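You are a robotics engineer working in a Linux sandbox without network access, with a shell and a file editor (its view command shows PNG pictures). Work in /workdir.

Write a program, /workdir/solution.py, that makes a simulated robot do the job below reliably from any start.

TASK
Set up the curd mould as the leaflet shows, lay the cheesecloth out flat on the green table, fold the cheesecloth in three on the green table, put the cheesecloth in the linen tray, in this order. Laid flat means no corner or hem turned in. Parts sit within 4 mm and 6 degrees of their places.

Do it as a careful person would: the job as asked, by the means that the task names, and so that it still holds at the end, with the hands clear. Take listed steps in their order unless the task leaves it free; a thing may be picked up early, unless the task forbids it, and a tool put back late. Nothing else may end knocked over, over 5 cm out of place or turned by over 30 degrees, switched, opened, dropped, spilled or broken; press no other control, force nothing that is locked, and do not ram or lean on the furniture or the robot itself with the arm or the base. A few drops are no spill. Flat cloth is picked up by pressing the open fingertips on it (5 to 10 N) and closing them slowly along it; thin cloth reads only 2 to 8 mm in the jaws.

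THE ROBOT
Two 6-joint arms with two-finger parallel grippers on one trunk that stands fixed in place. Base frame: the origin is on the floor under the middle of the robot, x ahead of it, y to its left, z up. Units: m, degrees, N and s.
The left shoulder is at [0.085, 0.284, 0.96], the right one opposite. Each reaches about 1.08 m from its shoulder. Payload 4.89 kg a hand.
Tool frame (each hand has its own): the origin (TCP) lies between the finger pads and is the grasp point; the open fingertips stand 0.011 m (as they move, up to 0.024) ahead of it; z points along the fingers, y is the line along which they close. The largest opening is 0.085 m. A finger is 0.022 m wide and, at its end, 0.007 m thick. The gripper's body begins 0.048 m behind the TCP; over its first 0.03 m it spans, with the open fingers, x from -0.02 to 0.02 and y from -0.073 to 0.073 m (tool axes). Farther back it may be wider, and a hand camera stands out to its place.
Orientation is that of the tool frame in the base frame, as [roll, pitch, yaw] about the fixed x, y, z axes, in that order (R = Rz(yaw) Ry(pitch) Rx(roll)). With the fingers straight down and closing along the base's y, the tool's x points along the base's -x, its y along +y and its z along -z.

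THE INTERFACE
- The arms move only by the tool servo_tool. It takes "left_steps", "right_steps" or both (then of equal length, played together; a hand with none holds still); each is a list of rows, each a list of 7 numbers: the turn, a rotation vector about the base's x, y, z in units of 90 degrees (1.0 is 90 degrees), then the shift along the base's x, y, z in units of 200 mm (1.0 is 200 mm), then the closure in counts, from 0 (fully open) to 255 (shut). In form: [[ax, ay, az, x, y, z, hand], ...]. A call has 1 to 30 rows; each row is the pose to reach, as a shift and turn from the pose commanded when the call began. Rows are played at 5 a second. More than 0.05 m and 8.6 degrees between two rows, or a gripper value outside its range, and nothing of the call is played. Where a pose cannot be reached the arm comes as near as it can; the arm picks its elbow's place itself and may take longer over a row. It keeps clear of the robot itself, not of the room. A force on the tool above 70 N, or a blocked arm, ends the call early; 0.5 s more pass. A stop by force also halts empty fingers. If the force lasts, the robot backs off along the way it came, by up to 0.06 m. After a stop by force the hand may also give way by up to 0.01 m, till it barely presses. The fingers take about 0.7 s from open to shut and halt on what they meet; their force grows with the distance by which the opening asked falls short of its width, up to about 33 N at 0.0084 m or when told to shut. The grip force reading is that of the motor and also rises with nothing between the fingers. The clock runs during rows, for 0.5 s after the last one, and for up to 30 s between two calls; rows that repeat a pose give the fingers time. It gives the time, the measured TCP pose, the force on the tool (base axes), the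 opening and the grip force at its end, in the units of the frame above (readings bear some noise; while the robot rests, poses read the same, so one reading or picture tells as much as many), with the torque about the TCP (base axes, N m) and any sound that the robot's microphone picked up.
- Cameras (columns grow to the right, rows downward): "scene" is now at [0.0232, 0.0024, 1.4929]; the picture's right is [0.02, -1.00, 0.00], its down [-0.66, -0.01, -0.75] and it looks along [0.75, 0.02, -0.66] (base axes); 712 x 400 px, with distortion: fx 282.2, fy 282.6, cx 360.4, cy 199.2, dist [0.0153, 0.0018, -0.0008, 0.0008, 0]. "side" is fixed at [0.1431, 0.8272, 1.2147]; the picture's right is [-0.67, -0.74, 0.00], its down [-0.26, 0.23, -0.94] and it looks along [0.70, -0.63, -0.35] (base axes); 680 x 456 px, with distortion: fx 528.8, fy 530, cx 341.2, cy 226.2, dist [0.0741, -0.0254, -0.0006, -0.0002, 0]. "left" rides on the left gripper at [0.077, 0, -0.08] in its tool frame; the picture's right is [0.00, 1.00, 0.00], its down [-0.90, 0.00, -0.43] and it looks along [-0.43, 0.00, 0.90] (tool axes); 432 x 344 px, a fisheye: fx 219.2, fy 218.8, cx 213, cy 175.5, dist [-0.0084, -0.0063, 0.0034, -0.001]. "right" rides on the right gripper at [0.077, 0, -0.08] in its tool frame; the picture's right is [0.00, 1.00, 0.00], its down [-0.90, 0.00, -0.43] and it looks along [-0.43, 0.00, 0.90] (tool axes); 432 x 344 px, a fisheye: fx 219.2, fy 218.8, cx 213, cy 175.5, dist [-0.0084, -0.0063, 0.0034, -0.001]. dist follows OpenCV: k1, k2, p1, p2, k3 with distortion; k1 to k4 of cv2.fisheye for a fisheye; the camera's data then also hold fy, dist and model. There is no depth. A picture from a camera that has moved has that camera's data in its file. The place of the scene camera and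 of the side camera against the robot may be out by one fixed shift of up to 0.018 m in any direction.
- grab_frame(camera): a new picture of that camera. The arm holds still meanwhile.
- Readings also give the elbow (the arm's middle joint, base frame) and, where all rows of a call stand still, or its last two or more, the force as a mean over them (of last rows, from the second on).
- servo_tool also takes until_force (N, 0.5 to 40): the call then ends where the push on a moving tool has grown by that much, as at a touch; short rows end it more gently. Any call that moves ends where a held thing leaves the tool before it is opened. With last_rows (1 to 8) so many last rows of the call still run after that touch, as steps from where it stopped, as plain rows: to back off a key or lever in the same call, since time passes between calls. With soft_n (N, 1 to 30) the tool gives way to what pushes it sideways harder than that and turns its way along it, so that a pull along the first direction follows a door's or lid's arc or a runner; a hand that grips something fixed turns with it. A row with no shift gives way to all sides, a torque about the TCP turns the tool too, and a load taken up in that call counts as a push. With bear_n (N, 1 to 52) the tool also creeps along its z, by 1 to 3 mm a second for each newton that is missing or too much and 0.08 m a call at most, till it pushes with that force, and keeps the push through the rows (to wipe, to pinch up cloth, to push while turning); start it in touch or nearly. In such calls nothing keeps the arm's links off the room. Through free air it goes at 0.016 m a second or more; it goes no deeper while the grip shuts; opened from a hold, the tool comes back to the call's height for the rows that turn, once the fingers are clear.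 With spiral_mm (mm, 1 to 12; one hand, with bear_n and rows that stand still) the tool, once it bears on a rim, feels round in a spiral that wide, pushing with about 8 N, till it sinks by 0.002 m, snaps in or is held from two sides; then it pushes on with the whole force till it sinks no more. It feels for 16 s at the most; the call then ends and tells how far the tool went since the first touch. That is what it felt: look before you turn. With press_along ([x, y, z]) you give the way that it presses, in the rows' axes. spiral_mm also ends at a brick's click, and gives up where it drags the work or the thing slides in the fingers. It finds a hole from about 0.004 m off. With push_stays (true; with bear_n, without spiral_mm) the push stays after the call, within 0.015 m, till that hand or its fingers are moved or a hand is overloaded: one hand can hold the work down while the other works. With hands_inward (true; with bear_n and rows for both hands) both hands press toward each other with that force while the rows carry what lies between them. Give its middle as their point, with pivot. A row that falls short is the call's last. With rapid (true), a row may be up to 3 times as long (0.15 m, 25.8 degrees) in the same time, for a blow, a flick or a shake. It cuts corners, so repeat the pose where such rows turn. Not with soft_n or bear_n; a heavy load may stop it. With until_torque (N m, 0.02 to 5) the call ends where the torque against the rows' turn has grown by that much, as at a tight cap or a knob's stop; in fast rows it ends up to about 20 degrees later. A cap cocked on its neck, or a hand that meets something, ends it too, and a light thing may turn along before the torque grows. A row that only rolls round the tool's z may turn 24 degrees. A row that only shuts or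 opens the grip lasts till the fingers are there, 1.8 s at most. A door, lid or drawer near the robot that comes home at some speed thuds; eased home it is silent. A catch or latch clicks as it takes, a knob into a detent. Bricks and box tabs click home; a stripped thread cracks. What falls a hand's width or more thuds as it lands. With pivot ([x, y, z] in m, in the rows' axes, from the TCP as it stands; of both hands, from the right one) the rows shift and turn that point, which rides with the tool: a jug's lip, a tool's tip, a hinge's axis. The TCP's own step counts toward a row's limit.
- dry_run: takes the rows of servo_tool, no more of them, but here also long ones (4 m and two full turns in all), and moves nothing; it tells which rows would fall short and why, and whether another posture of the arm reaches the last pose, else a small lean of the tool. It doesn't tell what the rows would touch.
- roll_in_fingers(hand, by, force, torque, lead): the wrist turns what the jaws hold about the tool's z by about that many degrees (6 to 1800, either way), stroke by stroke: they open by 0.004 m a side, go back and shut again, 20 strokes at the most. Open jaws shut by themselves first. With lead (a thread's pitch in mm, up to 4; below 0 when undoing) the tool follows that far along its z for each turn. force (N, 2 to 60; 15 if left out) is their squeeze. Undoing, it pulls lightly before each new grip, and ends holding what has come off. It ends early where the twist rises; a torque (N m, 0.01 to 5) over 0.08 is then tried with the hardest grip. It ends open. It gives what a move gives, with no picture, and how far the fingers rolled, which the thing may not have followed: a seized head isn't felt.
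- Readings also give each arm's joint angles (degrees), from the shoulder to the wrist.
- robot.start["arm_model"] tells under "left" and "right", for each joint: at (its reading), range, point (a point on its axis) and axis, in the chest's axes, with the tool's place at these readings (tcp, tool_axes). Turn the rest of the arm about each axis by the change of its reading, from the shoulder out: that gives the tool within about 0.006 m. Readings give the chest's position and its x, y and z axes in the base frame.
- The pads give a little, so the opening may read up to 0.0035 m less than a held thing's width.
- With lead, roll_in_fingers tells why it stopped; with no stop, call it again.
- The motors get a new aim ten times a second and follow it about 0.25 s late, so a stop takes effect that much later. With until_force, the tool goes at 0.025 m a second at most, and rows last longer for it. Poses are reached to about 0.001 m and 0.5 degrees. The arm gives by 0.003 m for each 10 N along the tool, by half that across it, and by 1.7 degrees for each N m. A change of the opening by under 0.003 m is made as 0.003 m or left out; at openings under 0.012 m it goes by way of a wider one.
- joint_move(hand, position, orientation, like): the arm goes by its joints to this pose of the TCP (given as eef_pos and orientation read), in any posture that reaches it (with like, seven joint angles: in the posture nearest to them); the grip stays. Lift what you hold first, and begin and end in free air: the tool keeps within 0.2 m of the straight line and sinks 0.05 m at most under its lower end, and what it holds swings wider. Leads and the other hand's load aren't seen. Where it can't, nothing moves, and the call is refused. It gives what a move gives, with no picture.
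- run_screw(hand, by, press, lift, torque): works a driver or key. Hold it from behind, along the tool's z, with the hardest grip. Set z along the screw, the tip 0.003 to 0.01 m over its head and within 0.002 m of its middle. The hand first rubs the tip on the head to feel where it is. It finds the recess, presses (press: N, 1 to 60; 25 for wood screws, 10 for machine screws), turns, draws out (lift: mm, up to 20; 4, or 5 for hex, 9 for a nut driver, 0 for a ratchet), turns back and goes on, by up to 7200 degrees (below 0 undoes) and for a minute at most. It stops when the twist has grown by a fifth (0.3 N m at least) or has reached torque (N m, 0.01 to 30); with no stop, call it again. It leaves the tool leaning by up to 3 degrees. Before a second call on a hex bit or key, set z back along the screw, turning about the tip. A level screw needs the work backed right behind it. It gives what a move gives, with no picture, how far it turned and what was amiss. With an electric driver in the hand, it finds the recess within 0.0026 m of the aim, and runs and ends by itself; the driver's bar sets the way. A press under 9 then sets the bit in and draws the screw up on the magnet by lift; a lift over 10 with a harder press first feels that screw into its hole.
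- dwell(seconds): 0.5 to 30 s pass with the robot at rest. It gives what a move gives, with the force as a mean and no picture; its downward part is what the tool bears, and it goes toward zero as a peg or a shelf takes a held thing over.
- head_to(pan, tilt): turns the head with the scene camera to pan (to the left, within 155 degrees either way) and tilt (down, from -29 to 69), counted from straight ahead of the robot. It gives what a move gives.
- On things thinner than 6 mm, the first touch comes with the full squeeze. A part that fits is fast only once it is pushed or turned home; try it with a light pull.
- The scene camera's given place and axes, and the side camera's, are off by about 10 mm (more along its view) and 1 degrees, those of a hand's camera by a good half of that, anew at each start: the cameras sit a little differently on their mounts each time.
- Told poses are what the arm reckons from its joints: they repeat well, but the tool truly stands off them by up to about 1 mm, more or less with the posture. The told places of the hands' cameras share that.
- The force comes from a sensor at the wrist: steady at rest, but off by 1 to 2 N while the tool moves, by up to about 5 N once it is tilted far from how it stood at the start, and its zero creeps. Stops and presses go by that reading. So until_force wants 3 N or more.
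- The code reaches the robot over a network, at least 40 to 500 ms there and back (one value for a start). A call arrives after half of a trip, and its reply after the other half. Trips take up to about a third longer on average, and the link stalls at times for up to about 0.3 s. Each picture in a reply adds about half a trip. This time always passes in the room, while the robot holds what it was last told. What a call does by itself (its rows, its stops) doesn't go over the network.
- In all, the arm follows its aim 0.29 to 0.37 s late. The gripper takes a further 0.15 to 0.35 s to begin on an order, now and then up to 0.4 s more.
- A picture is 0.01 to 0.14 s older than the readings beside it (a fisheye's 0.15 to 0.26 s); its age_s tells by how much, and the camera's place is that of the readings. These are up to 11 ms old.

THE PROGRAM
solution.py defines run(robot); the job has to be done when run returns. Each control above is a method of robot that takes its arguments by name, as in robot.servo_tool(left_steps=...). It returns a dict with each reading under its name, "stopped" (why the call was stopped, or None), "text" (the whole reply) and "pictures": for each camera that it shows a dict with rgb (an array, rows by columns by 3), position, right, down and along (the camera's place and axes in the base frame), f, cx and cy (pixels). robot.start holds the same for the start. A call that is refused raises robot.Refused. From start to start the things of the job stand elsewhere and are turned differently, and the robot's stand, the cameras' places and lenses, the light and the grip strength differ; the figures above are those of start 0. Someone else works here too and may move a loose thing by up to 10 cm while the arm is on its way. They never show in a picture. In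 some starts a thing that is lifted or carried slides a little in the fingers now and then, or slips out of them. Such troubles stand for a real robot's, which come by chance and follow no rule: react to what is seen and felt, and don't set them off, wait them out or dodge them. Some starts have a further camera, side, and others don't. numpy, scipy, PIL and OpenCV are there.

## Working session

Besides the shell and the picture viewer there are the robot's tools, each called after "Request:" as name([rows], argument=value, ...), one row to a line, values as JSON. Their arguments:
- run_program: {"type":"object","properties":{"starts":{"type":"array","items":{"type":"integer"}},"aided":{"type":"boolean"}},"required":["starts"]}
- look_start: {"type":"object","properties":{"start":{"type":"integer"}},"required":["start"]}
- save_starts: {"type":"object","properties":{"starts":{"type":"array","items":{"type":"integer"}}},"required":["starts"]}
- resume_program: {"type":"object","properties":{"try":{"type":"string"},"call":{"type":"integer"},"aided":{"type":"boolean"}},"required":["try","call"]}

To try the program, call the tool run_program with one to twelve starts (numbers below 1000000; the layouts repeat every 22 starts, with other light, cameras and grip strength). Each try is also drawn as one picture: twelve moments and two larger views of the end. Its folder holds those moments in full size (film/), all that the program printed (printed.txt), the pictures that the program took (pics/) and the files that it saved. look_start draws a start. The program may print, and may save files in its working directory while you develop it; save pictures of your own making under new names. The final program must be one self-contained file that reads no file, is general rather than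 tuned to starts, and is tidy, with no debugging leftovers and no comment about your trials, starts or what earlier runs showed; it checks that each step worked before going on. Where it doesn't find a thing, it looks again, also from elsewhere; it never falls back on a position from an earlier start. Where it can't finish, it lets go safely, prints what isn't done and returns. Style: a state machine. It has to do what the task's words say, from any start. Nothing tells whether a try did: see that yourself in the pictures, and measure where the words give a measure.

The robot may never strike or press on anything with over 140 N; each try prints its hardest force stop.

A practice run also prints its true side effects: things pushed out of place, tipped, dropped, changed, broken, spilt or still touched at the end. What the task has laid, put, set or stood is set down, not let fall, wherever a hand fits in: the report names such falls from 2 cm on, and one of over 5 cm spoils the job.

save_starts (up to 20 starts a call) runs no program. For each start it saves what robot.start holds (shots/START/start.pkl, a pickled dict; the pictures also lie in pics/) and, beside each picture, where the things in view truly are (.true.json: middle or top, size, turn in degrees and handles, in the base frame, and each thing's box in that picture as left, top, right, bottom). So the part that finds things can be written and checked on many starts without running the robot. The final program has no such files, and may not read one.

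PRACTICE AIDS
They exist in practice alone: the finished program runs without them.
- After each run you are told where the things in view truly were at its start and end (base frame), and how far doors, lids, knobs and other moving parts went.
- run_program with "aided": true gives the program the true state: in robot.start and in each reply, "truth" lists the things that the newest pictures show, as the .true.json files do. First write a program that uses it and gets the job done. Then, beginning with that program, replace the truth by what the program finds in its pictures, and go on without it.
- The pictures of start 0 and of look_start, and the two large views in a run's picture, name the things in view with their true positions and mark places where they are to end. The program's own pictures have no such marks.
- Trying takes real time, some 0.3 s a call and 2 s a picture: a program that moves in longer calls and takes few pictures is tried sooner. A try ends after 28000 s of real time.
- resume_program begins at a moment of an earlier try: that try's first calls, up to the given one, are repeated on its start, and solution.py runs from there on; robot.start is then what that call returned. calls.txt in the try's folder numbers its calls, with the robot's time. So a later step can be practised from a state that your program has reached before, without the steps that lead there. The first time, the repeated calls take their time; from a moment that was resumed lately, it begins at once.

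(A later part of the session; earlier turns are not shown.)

View /workdir/v/cl.png

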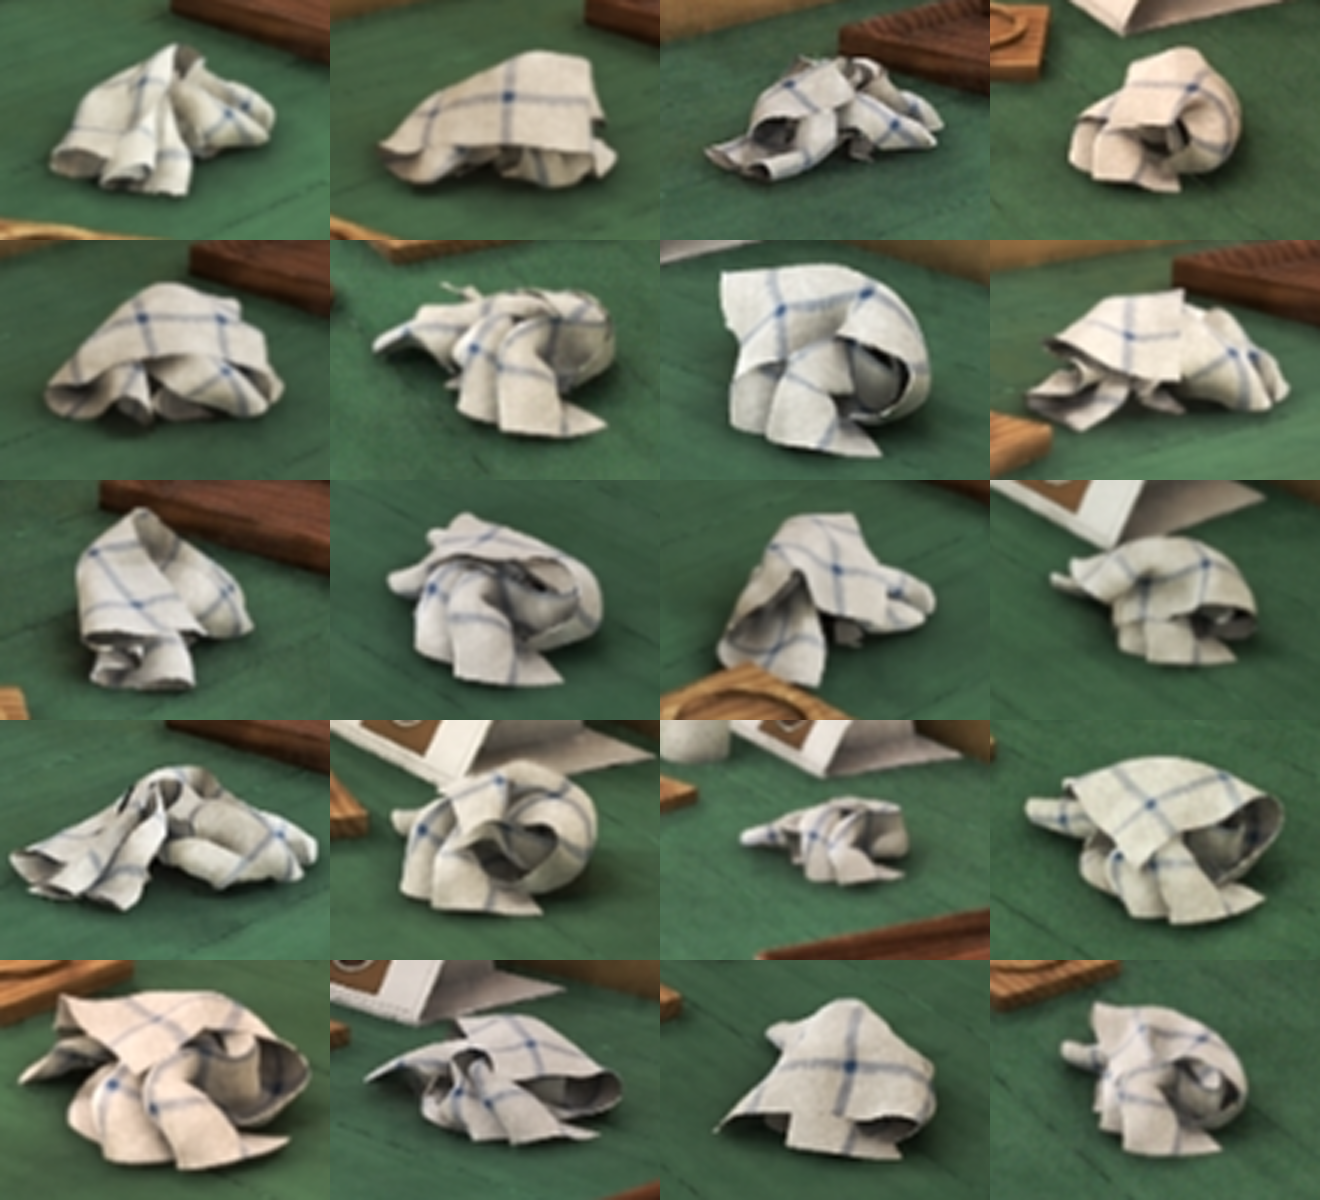

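View /workdir/v/lf.png

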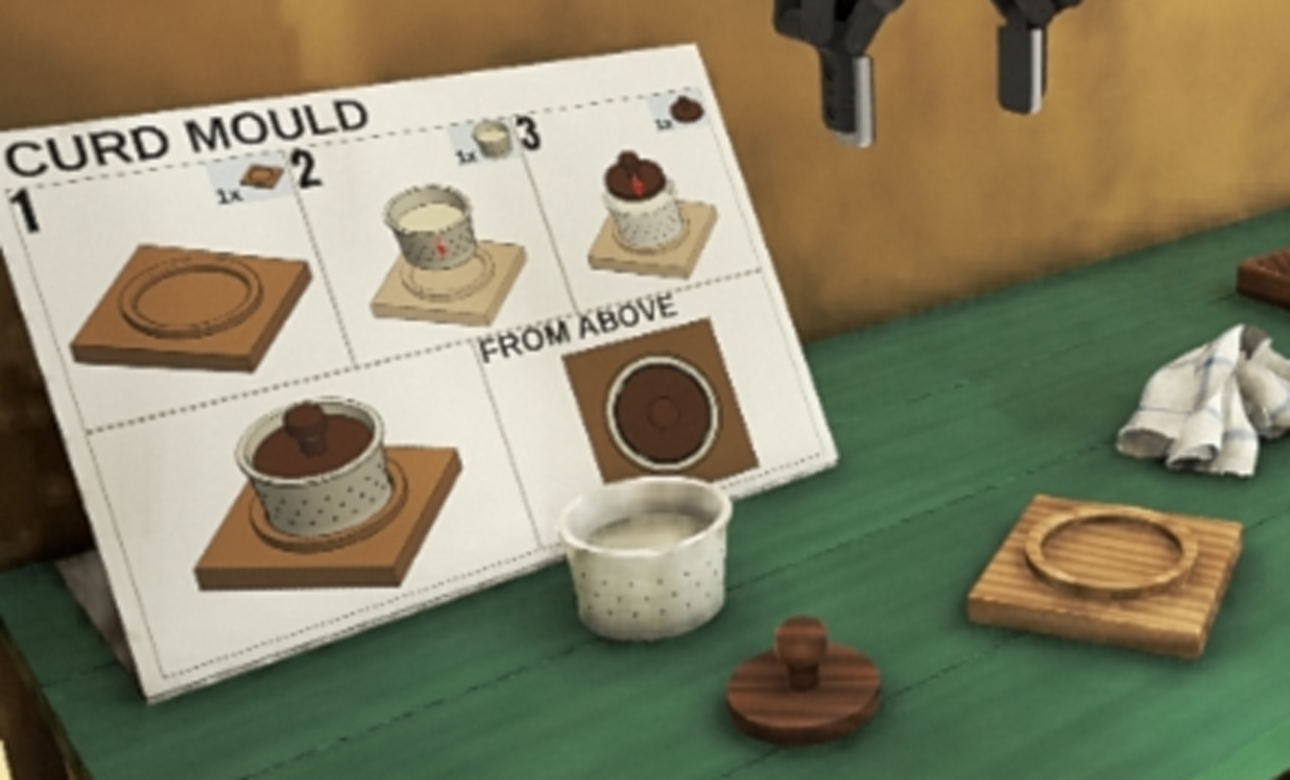

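```bash
cd /workdir; python3 -c "import mujoco; print(mujoco.__version__)"; cat > solution.py <<'EOF'
import numpy as np, time, os
from scipy.spatial.transform import Rotation as Rot

def rot(rpy): return Rot.from_euler('xyz', rpy, degrees=True)
def down(yaw=0, tilt=0):
    return Rot.from_euler('z', yaw, degrees=True) * Rot.from_euler('y', -tilt, degrees=True) * rot([180,0,180])

class R:
    def __init__(s, robot):
        s.r=robot; s.last=robot.start
        s.p={h:np.array(s.last[h+'_eef_pos']) for h in('left','right')}
        s.R={h:rot(s.last[h+'_orientation']) for h in('left','right')}
        s.g={'left':0,'right':0}
    def move(s, h, p=None, R=None, g=None, v=0.04, n=1, **kw):
        p=s.p[h] if p is None else np.array(p,float); R=s.R[h] if R is None else R
        g0=s.g[h]; g=g0 if g is None else g
        d=p-s.p[h]; rv=(R*s.R[h].inv()).as_rotvec()
        n=max(n,int(np.ceil(np.linalg.norm(d)/v)),int(np.ceil(np.degrees(np.linalg.norm(rv))/8)))
        k=0
        while k<n:
            m=min(30,n-k)
            rows=[list(rv*(i+1)/n/(np.pi/2))+list(d*(i+1)/n/0.2)+[g0+(g-g0)*(k+i+1)/n] for i in range(m)]
            t=time.time()
            s.last=s.r.servo_tool(**{h+'_steps':[[float(x) for x in r] for r in rows]},**kw)
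            k+=m
            if s.last['stopped']: break
        print(h,'->',p.round(3),'at',s.last[h+'_eef_pos'],'F',s.last[h+'_wrist_force'],'w',s.last[h+'_width'],s.last['stopped'],'t',s.last['time_s'],'real %.1f'%(time.time()-t),list(s.last.get('pictures',{})))
        s.g[h]=g
        if s.last['stopped'] or kw:
            s.p[h]=np.array(s.last[h+'_eef_pos']); s.R[h]=R
        else: s.p[h]=p; s.R[h]=R
    def pic(s,c):
        t=time.time(); o=s.r.grab_frame(camera=c)
        print('pic',c,'real %.1f'%(time.time()-t),[t for t in o.get('truth',[]) if 'cloth' in t['name']] if isinstance(o.get('truth'),list) else o.get('truth'))
        return o

def run(robot):
    print(os.getcwd(), os.listdir('.'))
    print(robot.start['truth'])
    b=R(robot)
    b.move('right',[0.62,-0.40,1.05],down())
    print(b.last['text']); print(b.last.keys())
    b.move('left',[0.78,0.44,0.92],down())
    b.pic('left')
    b.move('left',[0.76,0.25,0.90],down())
    b.pic('left')
    b.move('left',[0.62,0.45,1.05],down())
    o=b.pic('scene'); print(o['text'])
    b.move('right',[0.84,0.0,0.92],down())
    b.pic('right')
    b.move('right',[0.83,0.0,0.80],down())
    b.move('right',[0.83,0.0,0.765],down(),v=0.01,until_force=5)
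    b.move('right',g=255,n=8)
    b.pic('side')
    b.move('right',[0.75,0.0,1.10],down())
    b.pic('side'); b.pic('scene')
    b.move('right',[0.55,0.0,1.25],down())
    b.pic('side'); b.pic('scene'); b.pic('right')
EOF
```

```text
3.10.0
```

Request:
run_program(starts=[0], aided=true)

```text
start 0: the program ran to its end; ended at 28 s after 20 calls; force stops 0; side effects: yd cheese cloth is still touched; picture: runs/002_start0/film.png
truly, at the start (base frame, m): draining board middle [0.731, 0.243, 0.753], turned 31.0 degrees; white curd mould middle [0.887, 0.454, 0.769], turned -78.0 degrees; wooden follower middle [0.749, 0.444, 0.762], turned -129.0 degrees; cheesecloth middle [0.844, 0.016, 0.759], its own corners [[0.807, -0.012, 0.741], [0.858, -0.083, 0.742], [0.817, 0.095, 0.758], [0.823, 0.095, 0.741]], 19% lying open; green table top [0.875, 0.05, 0.74], turned -90.0 degrees; cheese tray top [0.825, -0.3, 0.746], turned -90.0 degrees; linen tray middle [0.825, -0.3, 0.755], turned -90.0 degrees; leaflet middle [1.064, 0.48, 0.873], turned -90.0 degrees
truly, at the end (base frame, m): draining board middle [0.731, 0.243, 0.753], turned 31.0 degrees; white curd mould middle [0.887, 0.454, 0.769], turned -78.0 degrees; wooden follower middle [0.749, 0.444, 0.762], turned -129.0 degrees; cheesecloth middle [0.567, 0.002, 1.221], its own corners [[0.537, -0.014, 1.152], [0.572, -0.034, 1.185], [0.578, 0.054, 1.148], [0.518, -0.005, 1.142]], 10% lying open; green table top [0.875, 0.05, 0.74], turned -90.0 degrees; cheese tray top [0.825, -0.3, 0.746], turned -90.0 degrees
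9}]
right -> [0.83 0.   0.8 ] at [0.8298, -0.0001, 0.8] F [-0.1, -0.2, 0.7] w 0.0853 None t 14.0 real 2.4 []
right -> [0.83  0.    0.765] at [0.8299, 0.0002, 0.7653] F [-0.1, -0.1, 1.2] w 0.0853 None t 16.1 real 12.0 []
right -> [0.83  0.    0.765] at [0.8303, 0.0006, 0.7713] F [-0.7, 0.7, 11.2] w 0.0105 None t 21.7 real 40.9 []
pic side real 3.6 [{'name': 'cheesecloth', 'centre': [0.847, 0.01, 0.759], 'corners': [[0.86, 0.088, 0.761], [0.776, 0.052, 0.747], [0.839, -0.057, 0.75], [0.904, 0.003, 0.78]], 'top_z': 0.814, 'own_corners': [[0.806, -0.017, 0.74], [0.839, -0.057, 0.75], [0.846, 0.085, 0.772], [0.827, 0.077, 0.741]], 'lies_open': 0.13}]
right -> [0.75 0.   1.1 ] at [0.7493, 0.0001, 1.0992] F [-0.5, -0.3, 0.0] w 0.004 None t 24.5 real 24.9 []
pic side real 2.5 [{'name': 'cheesecloth', 'centre': [0.766, 0.002, 1.071], 'corners': [[0.801, 0.04, 1.08], [0.695, 0.021, 1.03], [0.708, -0.03, 1.064], [0.815, -0.021, 1.098]], 'top_z': 1.143, 'own_corners': [[0.736, -0.013, 1.002], [0.771, -0.034, 1.035], [0.778, 0.055, 0.998], [0.717, -0.005, 0.992]], 'lies_open': 0.1}]
pic scene real 3.2 [{'name': 'cheesecloth', 'centre': [0.767, 0.002, 1.071], 'corners': [[0.802, 0.04, 1.08], [0.696, 0.021, 1.03], [0.709, -0.03, 1.063], [0.815, -0.021, 1.098]], 'top_z': 1.142, 'own_corners': [[0.736, -0.013, 1.002], [0.771, -0.034, 1.035], [0.778, 0.055, 0.998], [0.717, -0.005, 0.992]], 'lies_open': 0.1}]
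right -> [0.55 0.   1.25] at [0.5501, 0.0, 1.2492] F [-0.2, 0.3, -0.1] w 0.004 None t 27.2 real 19.8 []
pic side real 2.6 [{'name': 'cheesecloth', 'centre': [0.567, 0.002, 1.222], 'corners': [[0.602, 0.04, 1.23], [0.496, 0.021, 1.18], [0.509, -0.03, 1.214], [0.615, -0.021, 1.248]], 'top_z': 1.293, 'own_corners': [[0.536, -0.014, 1.153], [0.572, -0.034, 1.185], [0.578, 0.055, 1.149], [0.517, -0.006, 1.143]], 'lies_open': 0.1}]
pic scene real 3.3 [{'name': 'cheesecloth', 'centre': [0.567, 0.002, 1.222], 'corners': [[0.602, 0.04, 1.23], [0.496, 0.021, 1.18], [0.509, -0.031, 1.214], [0.615, -0.021, 1.248]], 'top_z': 1.293, 'own_corners': [[0.537, -0.014, 1.152], [0.572, -0.034, 1.185], [0.578, 0.055, 1.148], [0.518, -0.005, 1.142]], 'lies_open': 0.1}]
pic right real 3.6 [{'name': 'cheesecloth', 'centre': [0.567, 0.002, 1.221], 'corners': [[0.602, 0.04, 1.23], [0.496, 0.021, 1.18], [0.509, -0.031, 1.214], [0.615, -0.021, 1.248]], 'top_z': 1.293, 'own_corners': [[0.537, -0.014, 1.152], [0.572, -0.034, 1.185], [0.578, 0.054, 1.148], [0.518, -0.005, 1.142]], 'lies_open': 0.1}]
```

```bash
cd /workdir; ls runs runs/002_start0 runs/002_start0/*/; cut -c1-600 runs/002_start0/printed.txt | head -60; cat runs/002_start0/calls.txt | cut -c1-200
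```

```text
runs:
002_start0

runs/002_start0:
calls.txt
film
film.png
pics
printed.txt
solution.py

runs/002_start0/film/:
00_0s.png
01_6s.png
02_6s.png
03_9s.png
04_14s.png
05_14s.png
06_22s.png
07_22s.png
08_25s.png
09_28s.png
10_28s.png
11_28s.png

runs/002_start0/pics/:
000_left.json
000_left.png
000_right.json
000_right.png
000_scene.json
000_scene.png
000_side.json
000_side.png
003_left.json
003_left.png
006_left.json
006_left.png
008_scene.json
008_scene.png
010_right.json
010_right.png
016_side.json
016_side.png
018_side.json
018_side.png
019_scene.json
019_scene.png
021_side.json
021_side.png
022_scene.json
022_scene.png
023_right.json
023_right.png
/workdir/runs/002_start0 ['.link', 'solution.py', 'printed.txt', 'pics']
[{'name': 'draining board', 'centre': [0.731, 0.243, 0.753], 'size': [0.132, 0.132, 0.026], 'yaw': 31.0, 'tilt': 0, 'foot_top_z': [0.74, 0.766]}, {'name': 'white curd mould', 'centre': [0.887, 0.454, 0.769], 'size': [0.094, 0.094, 0.058], 'yaw': -78.0, 'tilt': 0, 'foot_top_z': [0.74, 0.798]}, {'name': 'wooden follower', 'centre': [0.749, 0.444, 0.762], 'size': [0.077, 0.077, 0.045], 'yaw': -129.0, 'tilt': 0, 'foot_top_z': [0.74, 0.785]}, {'name': 'cheesecloth', 'centre': [0.844, 0.016, 0.759], 'corners': [[0.856, 0.113, 0.741], [0.769, 0.075, 0.743], [0.82, -0.076, 0.75], [0.902, -0.023, 0.748
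right -> [ 0.62 -0.4   1.05] at [0.6197, -0.4003, 1.05] F [0.0, 0.5, -0.4] w 0.0853 None t 2.3 real 2.5 []
time_s: 2.3
left_eef_pos: [0.684, 0.4007, 1.0569]
left_orientation: [180.0, 0.0, 180.0]
left_wrist_force: [0.1, -0.3, 0.7]
left_moment: [0.05, 0.0, -0.01]
left_width: 0.0853
left_grip_force: 0.0
left_joint angles: [-10.6, 16.9, 0.0, 83.1, 100.0, 90.0, -10.6]
left_elbow: [0.1829, 0.436, 1.3671]
right_eef_pos: [0.6197, -0.4003, 1.05]
right_orientation: [179.8, 0.0, 179.9]
right_wrist_force: [0.0, 0.5, -0.4]
right_moment: [-0.07, -0.01, 0.0]
right_width: 0.0853
right_grip_force: 0.0
right_joint angles: [-11.9, 8.4, 0.0, 94.6, 103.0, 89.8, -11.8]
right_elbow: [0.1221, -0.4261, 1.38]
right joints allow a turn about the tool's z of: [180.0, -160.0]
chest position: [0.0001, 0.0002, 0.9602]
chest axes: [[1.0, -0.0001, 0.0], [0.0001, 1.0, -0.0001], [0.0, 0.0001, 1.0]]
head pan, tilt: [1.3, 41.1]
dict_keys(['stopped', 'text', 'time_s', 'left_eef_pos', 'left_orientation', 'left_wrist_force', 'left_moment', 'left_width', 'left_grip_force', 'left_joint angles', 'left_elbow', 'right_eef_pos', 'right_orientation', 'right_wrist_force', 'right_moment', 'right_width', 'right_grip_force', 'right_joint angles', 'right_elbow', "right joints allow a turn about the tool's z of", 'chest position', 'chest axes', 'head pan, tilt', 'truth', 'pictures'])
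left -> [0.78 0.44 0.92] at [0.7796, 0.4393, 0.9196] F [-0.2, -0.7, 0.0] w 0.0853 None t 4.1 real 2.1 []
pic left real 1.6 [{'name': 'cheesecloth', 'centre': [0.844, 0.016, 0.759], 'corners': [[0.856, 0.113, 0.741], [0.769, 0.075, 0.743], [0.82, -0.076, 0.75], [0.902, -0.023, 0.748]], 'top_z': 0.798, 'own_corners': [[0.807, -0.012, 0.741], [0.858, -0.083, 0.742], [0.817, 0.095, 0.758], [0.823, 0.095, 0.741]], 'lies_open': 0.19}]
left -> [0.76 0.25 0.9 ] at [0.7601, 0.2496, 0.8995] F [-0.7, -0.1, -0.2] w 0.0853 None t 6.2 real 2.4 []
pic left real 2.3 [{'name': 'cheesecloth', 'centre': [0.844, 0.016, 0.759], 'corners': [[0.856, 0.113, 0.741], [0.769, 0.075, 0.743], [0.82, -0.076, 0.75], [0.902, -0.023, 0.748]], 'top_z': 0.798, 'own_corners': [[0.807, -0.012, 0.741], [0.858, -0.083, 0.742], [0.817, 0.095, 0.758], [0.823, 0.095, 0.741]], 'lies_open': 0.19}]
left -> [0.62 0.45 1.05] at [0.6197, 0.4501, 1.0504] F [0.5, 0.2, -0.2] w 0.0853 None t 8.8 real 2.7 []
pic scene real 1.4 [{'name': 'cheesecloth', 'centre': [0.844, 0.016, 0.759], 'corners': [[0.856, 0.113, 0.741], [0.769, 0.075, 0.743], [0.82, -0.076, 0.75], [0.902, -0.023, 0.748]], 'top_z': 0.798, 'own_corners': [[0.807, -0.012, 0.741], [0.858, -0.083, 0.742], [0.817, 0.095, 0.758], [0.823, 0.095, 0.741]], 'lies_open': 0.19}]
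taken
right -> [0.84 0.   0.92] at [0.8397, 0.0008, 0.9203] F [0.1, 0.2, 0.4] w 0.0853 None t 12.2 real 5.3 []
pic right real 1.6 [{'name': 'cheesecloth', 'centre': [0.844, 0.016, 0.759], 'corners': [[0.856, 0.113, 0.741], [0.769, 0.075, 0.743], [0.82, -0.076, 0.75], [0.902, -0.023, 0.748]], 'top_z': 0.798, 'own_corners': [[0.807, -0.012, 0.741], [0.858, -0.083, 0.742], [0.817, 0.095, 0.758], [0.823, 0.095, 0.741]], 'lies_open': 0.19}]
right -> [0.83 0.   0.8 ] at [0.8298, -0.0001, 0.8] F [-0.1, -0.2, 0.7] w 0.0853 None t 14.0 real 2.4 []
right -> [0.83  0.    0.765] at [0.8299, 0.0002, 0.7653] F [-0.1, -0.1, 1.2] w 0.0853 None t 16.1 real 12.0 []
right -> [0.83  0.    0.765] at [0.8303, 0.0006, 0.7713] F [-0.7, 0.7, 11.2] w 0.0105 None t 21.7 real 40.9 []
pic side real 3.6 [{'name': 'cheesecloth', 'centre': [0.847, 0.01, 0.759], 'corners': [[0.86, 0.088, 0.761], [0.776, 0.052, 0.747], [0.839, -0.057, 0.75], [0.904, 0.003, 0.78]], 'top_z': 0.814, 'own_corners': [[0.806, -0.017, 0.74], [0.839, -0.057, 0.75], [0.846, 0.085, 0.772], [0.827, 0.077, 0.741]], 'lies_open': 0.13}]
right -> [0.75 0.   1.1 ] at [0.7493, 0.0001, 1.0992] F [-0.5, -0.3, 0.0] w 0.004 None t 24.5 real 24.9 []
pic side real 2.5 [{'name': 'cheesecloth', 'centre': [0.766, 0.002, 1.071], 'corners': [[0.801, 0.04, 1.08], [0.695, 0.021, 1.03], [0.708, -0.03, 1.064], [0.815, -0.021, 1.098]], 'top_z': 1.143, 'own_corners': [[0.736, -0.013, 1.002], [0.771, -0.034, 1.035], [0.778, 0.055, 0.998], [0.717, -0.005, 0.992]], 'lies_open': 0.1}]
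pic scene real 3.2 [{'name': 'cheesecloth', 'centre': [0.767, 0.002, 1.071], 'corners': [[0.802, 0.04, 1.08], [0.696, 0.021, 1.03], [0.709, -0.03, 1.063], [0.815, -0.021, 1.098]], 'top_z': 1.142, 'own_corners': [[0.736, -0.013, 1.002], [0.771, -0.034, 1.035], [0.778, 0.055, 0.998], [0.717, -0.005, 0.992]], 'lies_open': 0.1}]
right -> [0.55 0.   1.25] at [0.5501, 0.0, 1.2492] F [-0.2, 0.3, -0.1] w 0.004 None t 27.2 real 19.8 []
pic side real 2.6 [{'name': 'cheesecloth', 'centre': [0.567, 0.002, 1.222], 'corners': [[0.602, 0.04, 1.23], [0.496, 0.021, 1.18], [0.509, -0.03, 1.214], [0.615, -0.021, 1.248]], 'top_z': 1.293, 'own_corners': [[0.536, -0.014, 1.153], [0.572, -0.034, 1.185], [0.578, 0.055, 1.149], [0.517, -0.006, 1.143]], 'lies_open': 0.1}]
pic scene real 3.3 [{'name': 'cheesecloth', 'centre': [0.567, 0.002, 1.222], 'corners': [[0.602, 0.04, 1.23], [0.496, 0.021, 1.18], [0.509, -0.031, 1.214], [0.615, -0.021, 1.248]], 'top_z': 1.293, 'own_corners': [[0.537, -0.014, 1.152], [0.572, -0.034, 1.185], [0.578, 0.055, 1.148], [0.518, -0.005, 1.142]], 'lies_open': 0.1}]
pic right real 3.6 [{'name': 'cheesecloth', 'centre': [0.567, 0.002, 1.221], 'corners': [[0.602, 0.04, 1.23], [0.496, 0.021, 1.18], [0.509, -0.031, 1.214], [0.615, -0.021, 1.248]], 'top_z': 1.293, 'own_corners': [[0.537, -0.014, 1.152], [0.572, -0.034, 1.185], [0.578, 0.054, 1.148], [0.518, -0.005, 1.142]], 'lies_open': 0.1}]
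1 2.3 s servo_tool
2 4.1 s servo_tool
3 4.2 s grab_frame
4 6.2 s servo_tool
5 6.4 s grab_frame
6 8.8 s servo_tool
7 8.9 s grab_frame
8 12.2 s servo_tool
9 12.3 s grab_frame
10 14.0 s servo_tool
11 16.1 s servo_tool
12 21.7 s servo_tool
13 21.9 s grab_frame
14 24.5 s servo_tool
15 24.7 s grab_frame
16 24.9 s grab_frame
17 27.2 s servo_tool
18 27.3 s grab_frame
19 27.6 s grab_frame
20 27.8 s grab_frame
```

View /workdir/runs/002_start0/film.png

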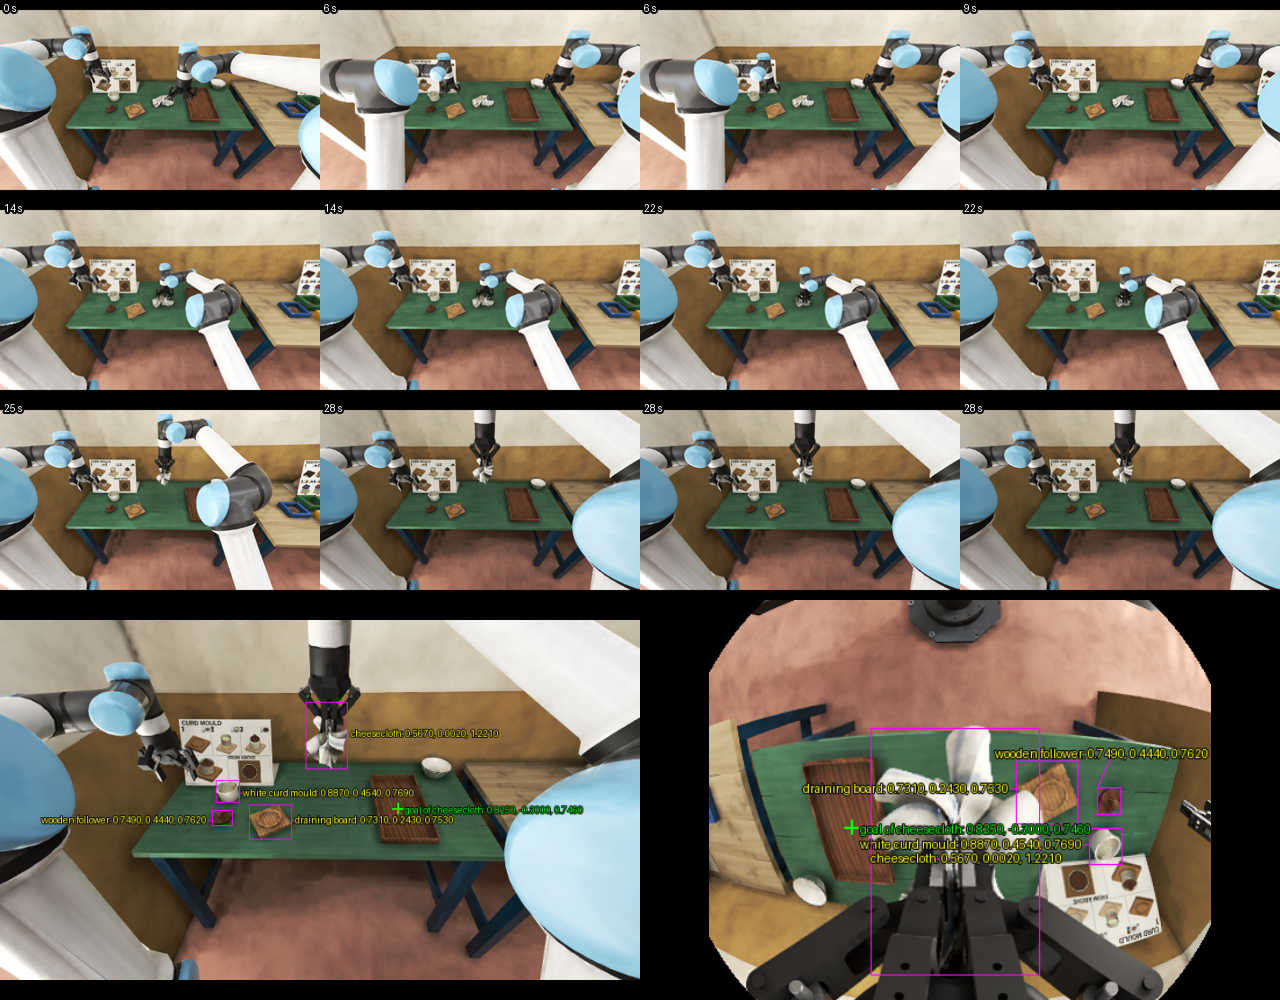

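```bash
cd /workdir; python3 -c "
import cv2,numpy as np
p='runs/002_start0/pics/'
a=[cv2.resize(cv2.imread(p+n+'.png'),None,fx=1.6,fy=1.6,interpolation=cv2.INTER_CUBIC) for n in ['003_left','006_left','010_right','023_right']]
cv2.imwrite('v/a.png',np.vstack([np.hstack(a[:2]),np.hstack(a[2:])]))
a=[cv2.imread(p+n+'.png') for n in ['016_side','018_side']]
cv2.imwrite('v/b.png',np.hstack(a))
"
```

```text
(no output)
```

View /workdir/v/a.png

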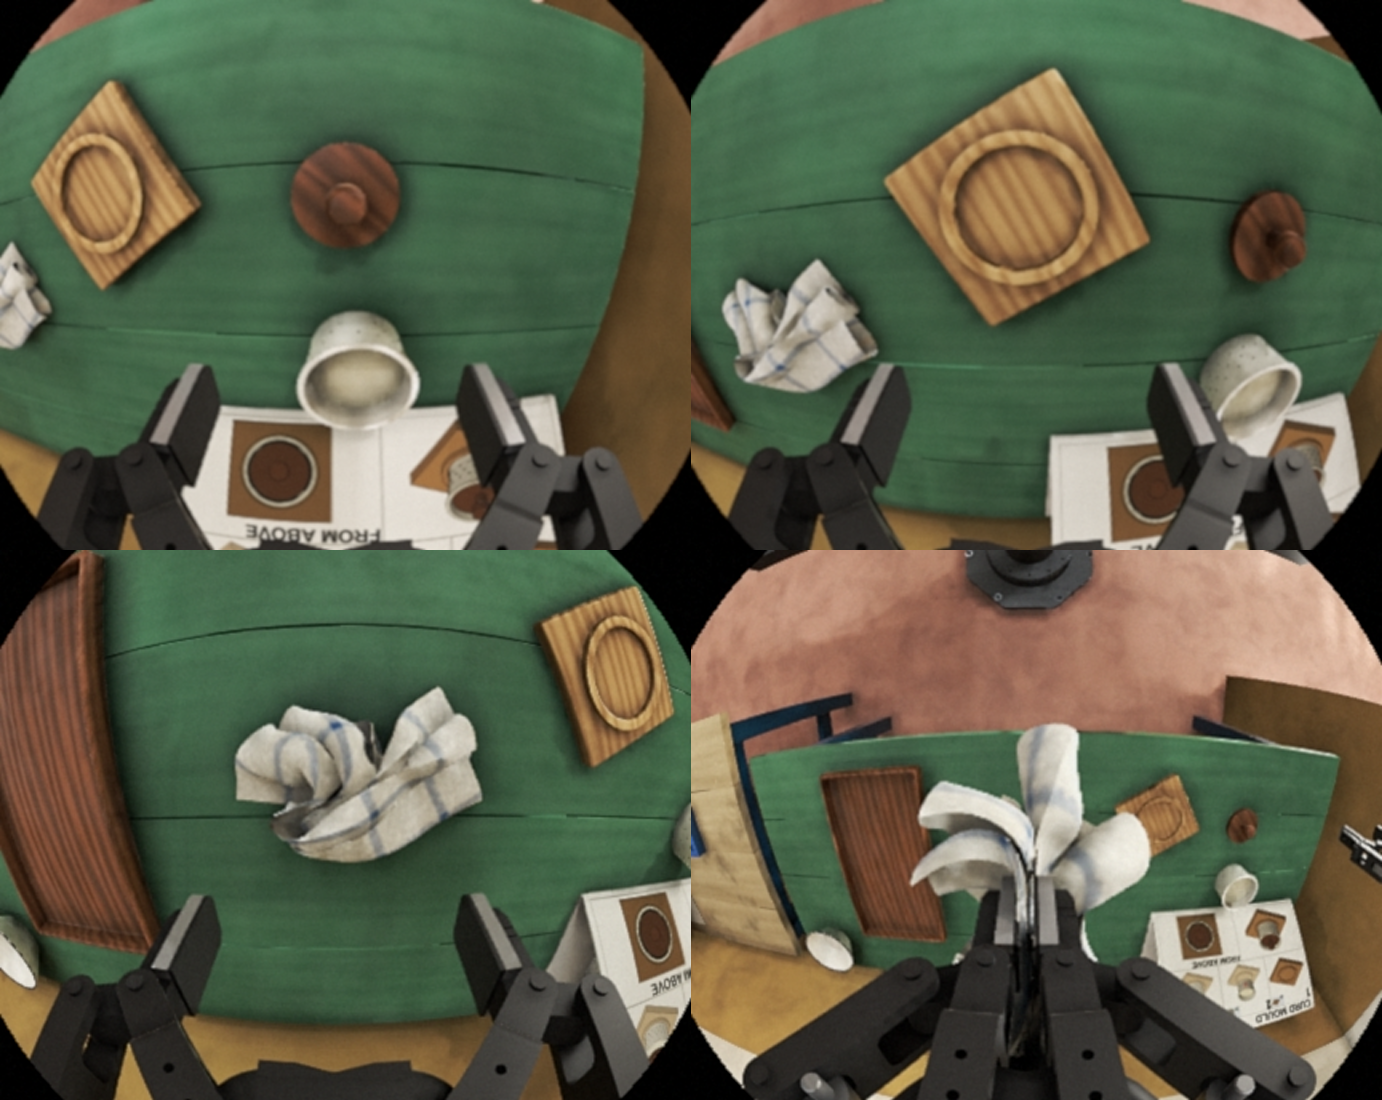

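View /workdir/v/b.png

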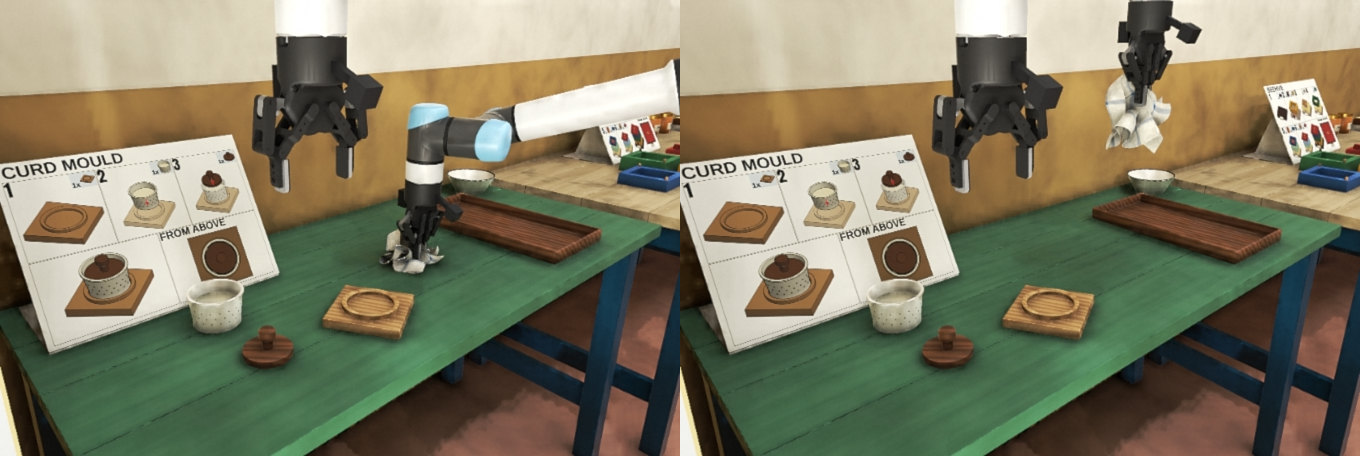

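```bash
cd /workdir; mkdir -p dev; cat > dev/lib0.py <<'EOF'
import numpy as np, time, os, json, pickle
import cv2
from scipy.spatial.transform import Rotation as Rot, Slerp

HANDS=('left','right')
def rot(rpy): return Rot.from_euler('xyz', rpy, degrees=True)
def down(yaw=0, tilt=0, azim=0):
    a=np.radians(azim)
    return Rot.from_rotvec(np.radians(tilt)*np.array([np.sin(a),-np.cos(a),0]))*Rot.from_euler('z', yaw, degrees=True)*rot([180,0,180])
def counts(w): return float(np.clip((0.085-w)/0.085*228,0,255)) if w>0 else 255.0
T0=time.time()
class Rig:
    def __init__(s, robot):
        s.r=robot; s.last=robot.start; s.n=0
        s.g={h:(0.0 if s.last[h+'_width']>0.08 else 255.0 if s.last[h+'_width']<0.009 else counts(s.last[h+'_width'])) for h in HANDS}
    def pos(s,h): return np.array(s.last[h+'_eef_pos'])
    def ori(s,h): return rot(s.last[h+'_orientation'])
    def log(s,tag,hs):
        print('#%d %s t=%.1f real=%.0f'%(s.n,tag,s.last['time_s'],time.time()-T0),*['%s %s F%s w%.4f gf%.0f'%(h,s.last[h+'_eef_pos'],s.last[h+'_wrist_force'],s.last[h+'_width'],s.last[h+'_grip_force']) for h in hs],s.last['stopped'] or '',flush=True)
    def play(s, paths, **kw):
        n=max(len(p) for p in paths.values())
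        for k in range(0,n,30):
            a={}
            for h,p in paths.items():
                p=p+[p[-1]]*(n-len(p)); p0=s.pos(h); R0=s.ori(h)
                a[h+'_steps']=[[*map(float,(R*R0.inv()).as_rotvec()/(np.pi/2)),*map(float,(q-p0)/0.2),float(g)] for q,R,g in p[k:k+30]]
                s.g[h]=a[h+'_steps'][-1][-1]
            s.last=s.r.servo_tool(**a,**kw); s.n+=1
            s.log('play',paths)
            if s.last['stopped']: break
        return s.last
    def go(s, *legs, v=0.045, **kw):
        # each leg: {hand:(p,R,g)}, optional 'v','n'
        hs=[h for h in HANDS if any(h in l for l in legs)]
        cur={h:(s.pos(h),s.ori(h),s.g[h]) for h in hs}; paths={h:[] for h in hs}
        for l in legs:
            tg={}
            for h in hs:
                t=list(l.get(h,()))+[None]*3
                tg[h]=tuple(cur[h][i] if t[i] is None else (np.array(t[0],float) if i==0 else t[i]) for i in range(3))
            n=l.get('n',1)
            for h in hs:
                n=max(n,int(np.ceil(np.linalg.norm(tg[h][0]-cur[h][0])/l.get('v',v))),int(np.ceil(np.degrees((tg[h][1]*cur[h][1].inv()).magnitude())/l.get('w',8.0))))
            for h in hs:
                (p0,R0,g0),(p1,R1,g1)=cur[h],tg[h]; rv=(R1*R0.inv()).as_rotvec()
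                for i in range(1,n+1):
                    paths[h].append((p0+(p1-p0)*i/n,Rot.from_rotvec(rv*i/n)*R0,g0+(g1-g0)*i/n))
            cur=tg
        return s.play(paths,**kw)
    def move(s,h,p=None,R=None,g=None,v=0.045,n=1,**kw):
        return s.go({h:(p,R,g),'n':n,'v':v},**kw)
    def pic(s,c):
        o=s.r.grab_frame(camera=c); s.n+=1
        t=s.cloth(o)
        print('#%d pic'%s.n,c,sorted(os.listdir('pics'))[-1] if os.path.isdir('pics') else '', t and (t['own_corners'],t['lies_open'],t['top_z']),flush=True)
        return o
    def cloth(s,o=None):
        o=o or s.last
        t=[t for t in o.get('truth',[]) if 'cloth' in t['name']]
        return t[0] if t else None
EOF
cat > dev/e2.py <<'EOF'
def run(robot):
    b=Rig(robot)
    c=b.cloth(); oc=np.array(c['own_corners']); cen=np.array(c['centre'])
    k=oc[1]; d=cen[:2]-k[:2]; d/=np.linalg.norm(d)
    p=np.r_[k[:2]+d*0.012,0.80]
    b.go({'left':([0.55,0.45,1.08],down()),'right':([p[0],p[1],0.90],down(),counts(0.04))})
    b.pic('right')
    b.move('right',[p[0],p[1],0.772])
    b.move('right',[p[0],p[1],0.745],v=0.005,until_force=4)
    b.pic('right')
    b.go({'right':(None,None,255.),'n':3},bear_n=7)
    print(b.last['text'])
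    b.pic('right')
    b.move('right',[p[0]-0.1,p[1],1.2])
    b.pic('side');b.pic('scene');b.pic('right')
    b.go({'left':([p[0]-0.1,p[1]+0.25,1.0],down(90,75,-90))})
    b.pic('left')
EOF
cat dev/lib0.py dev/e2.py > solution.py
```

```text
(no output)
```

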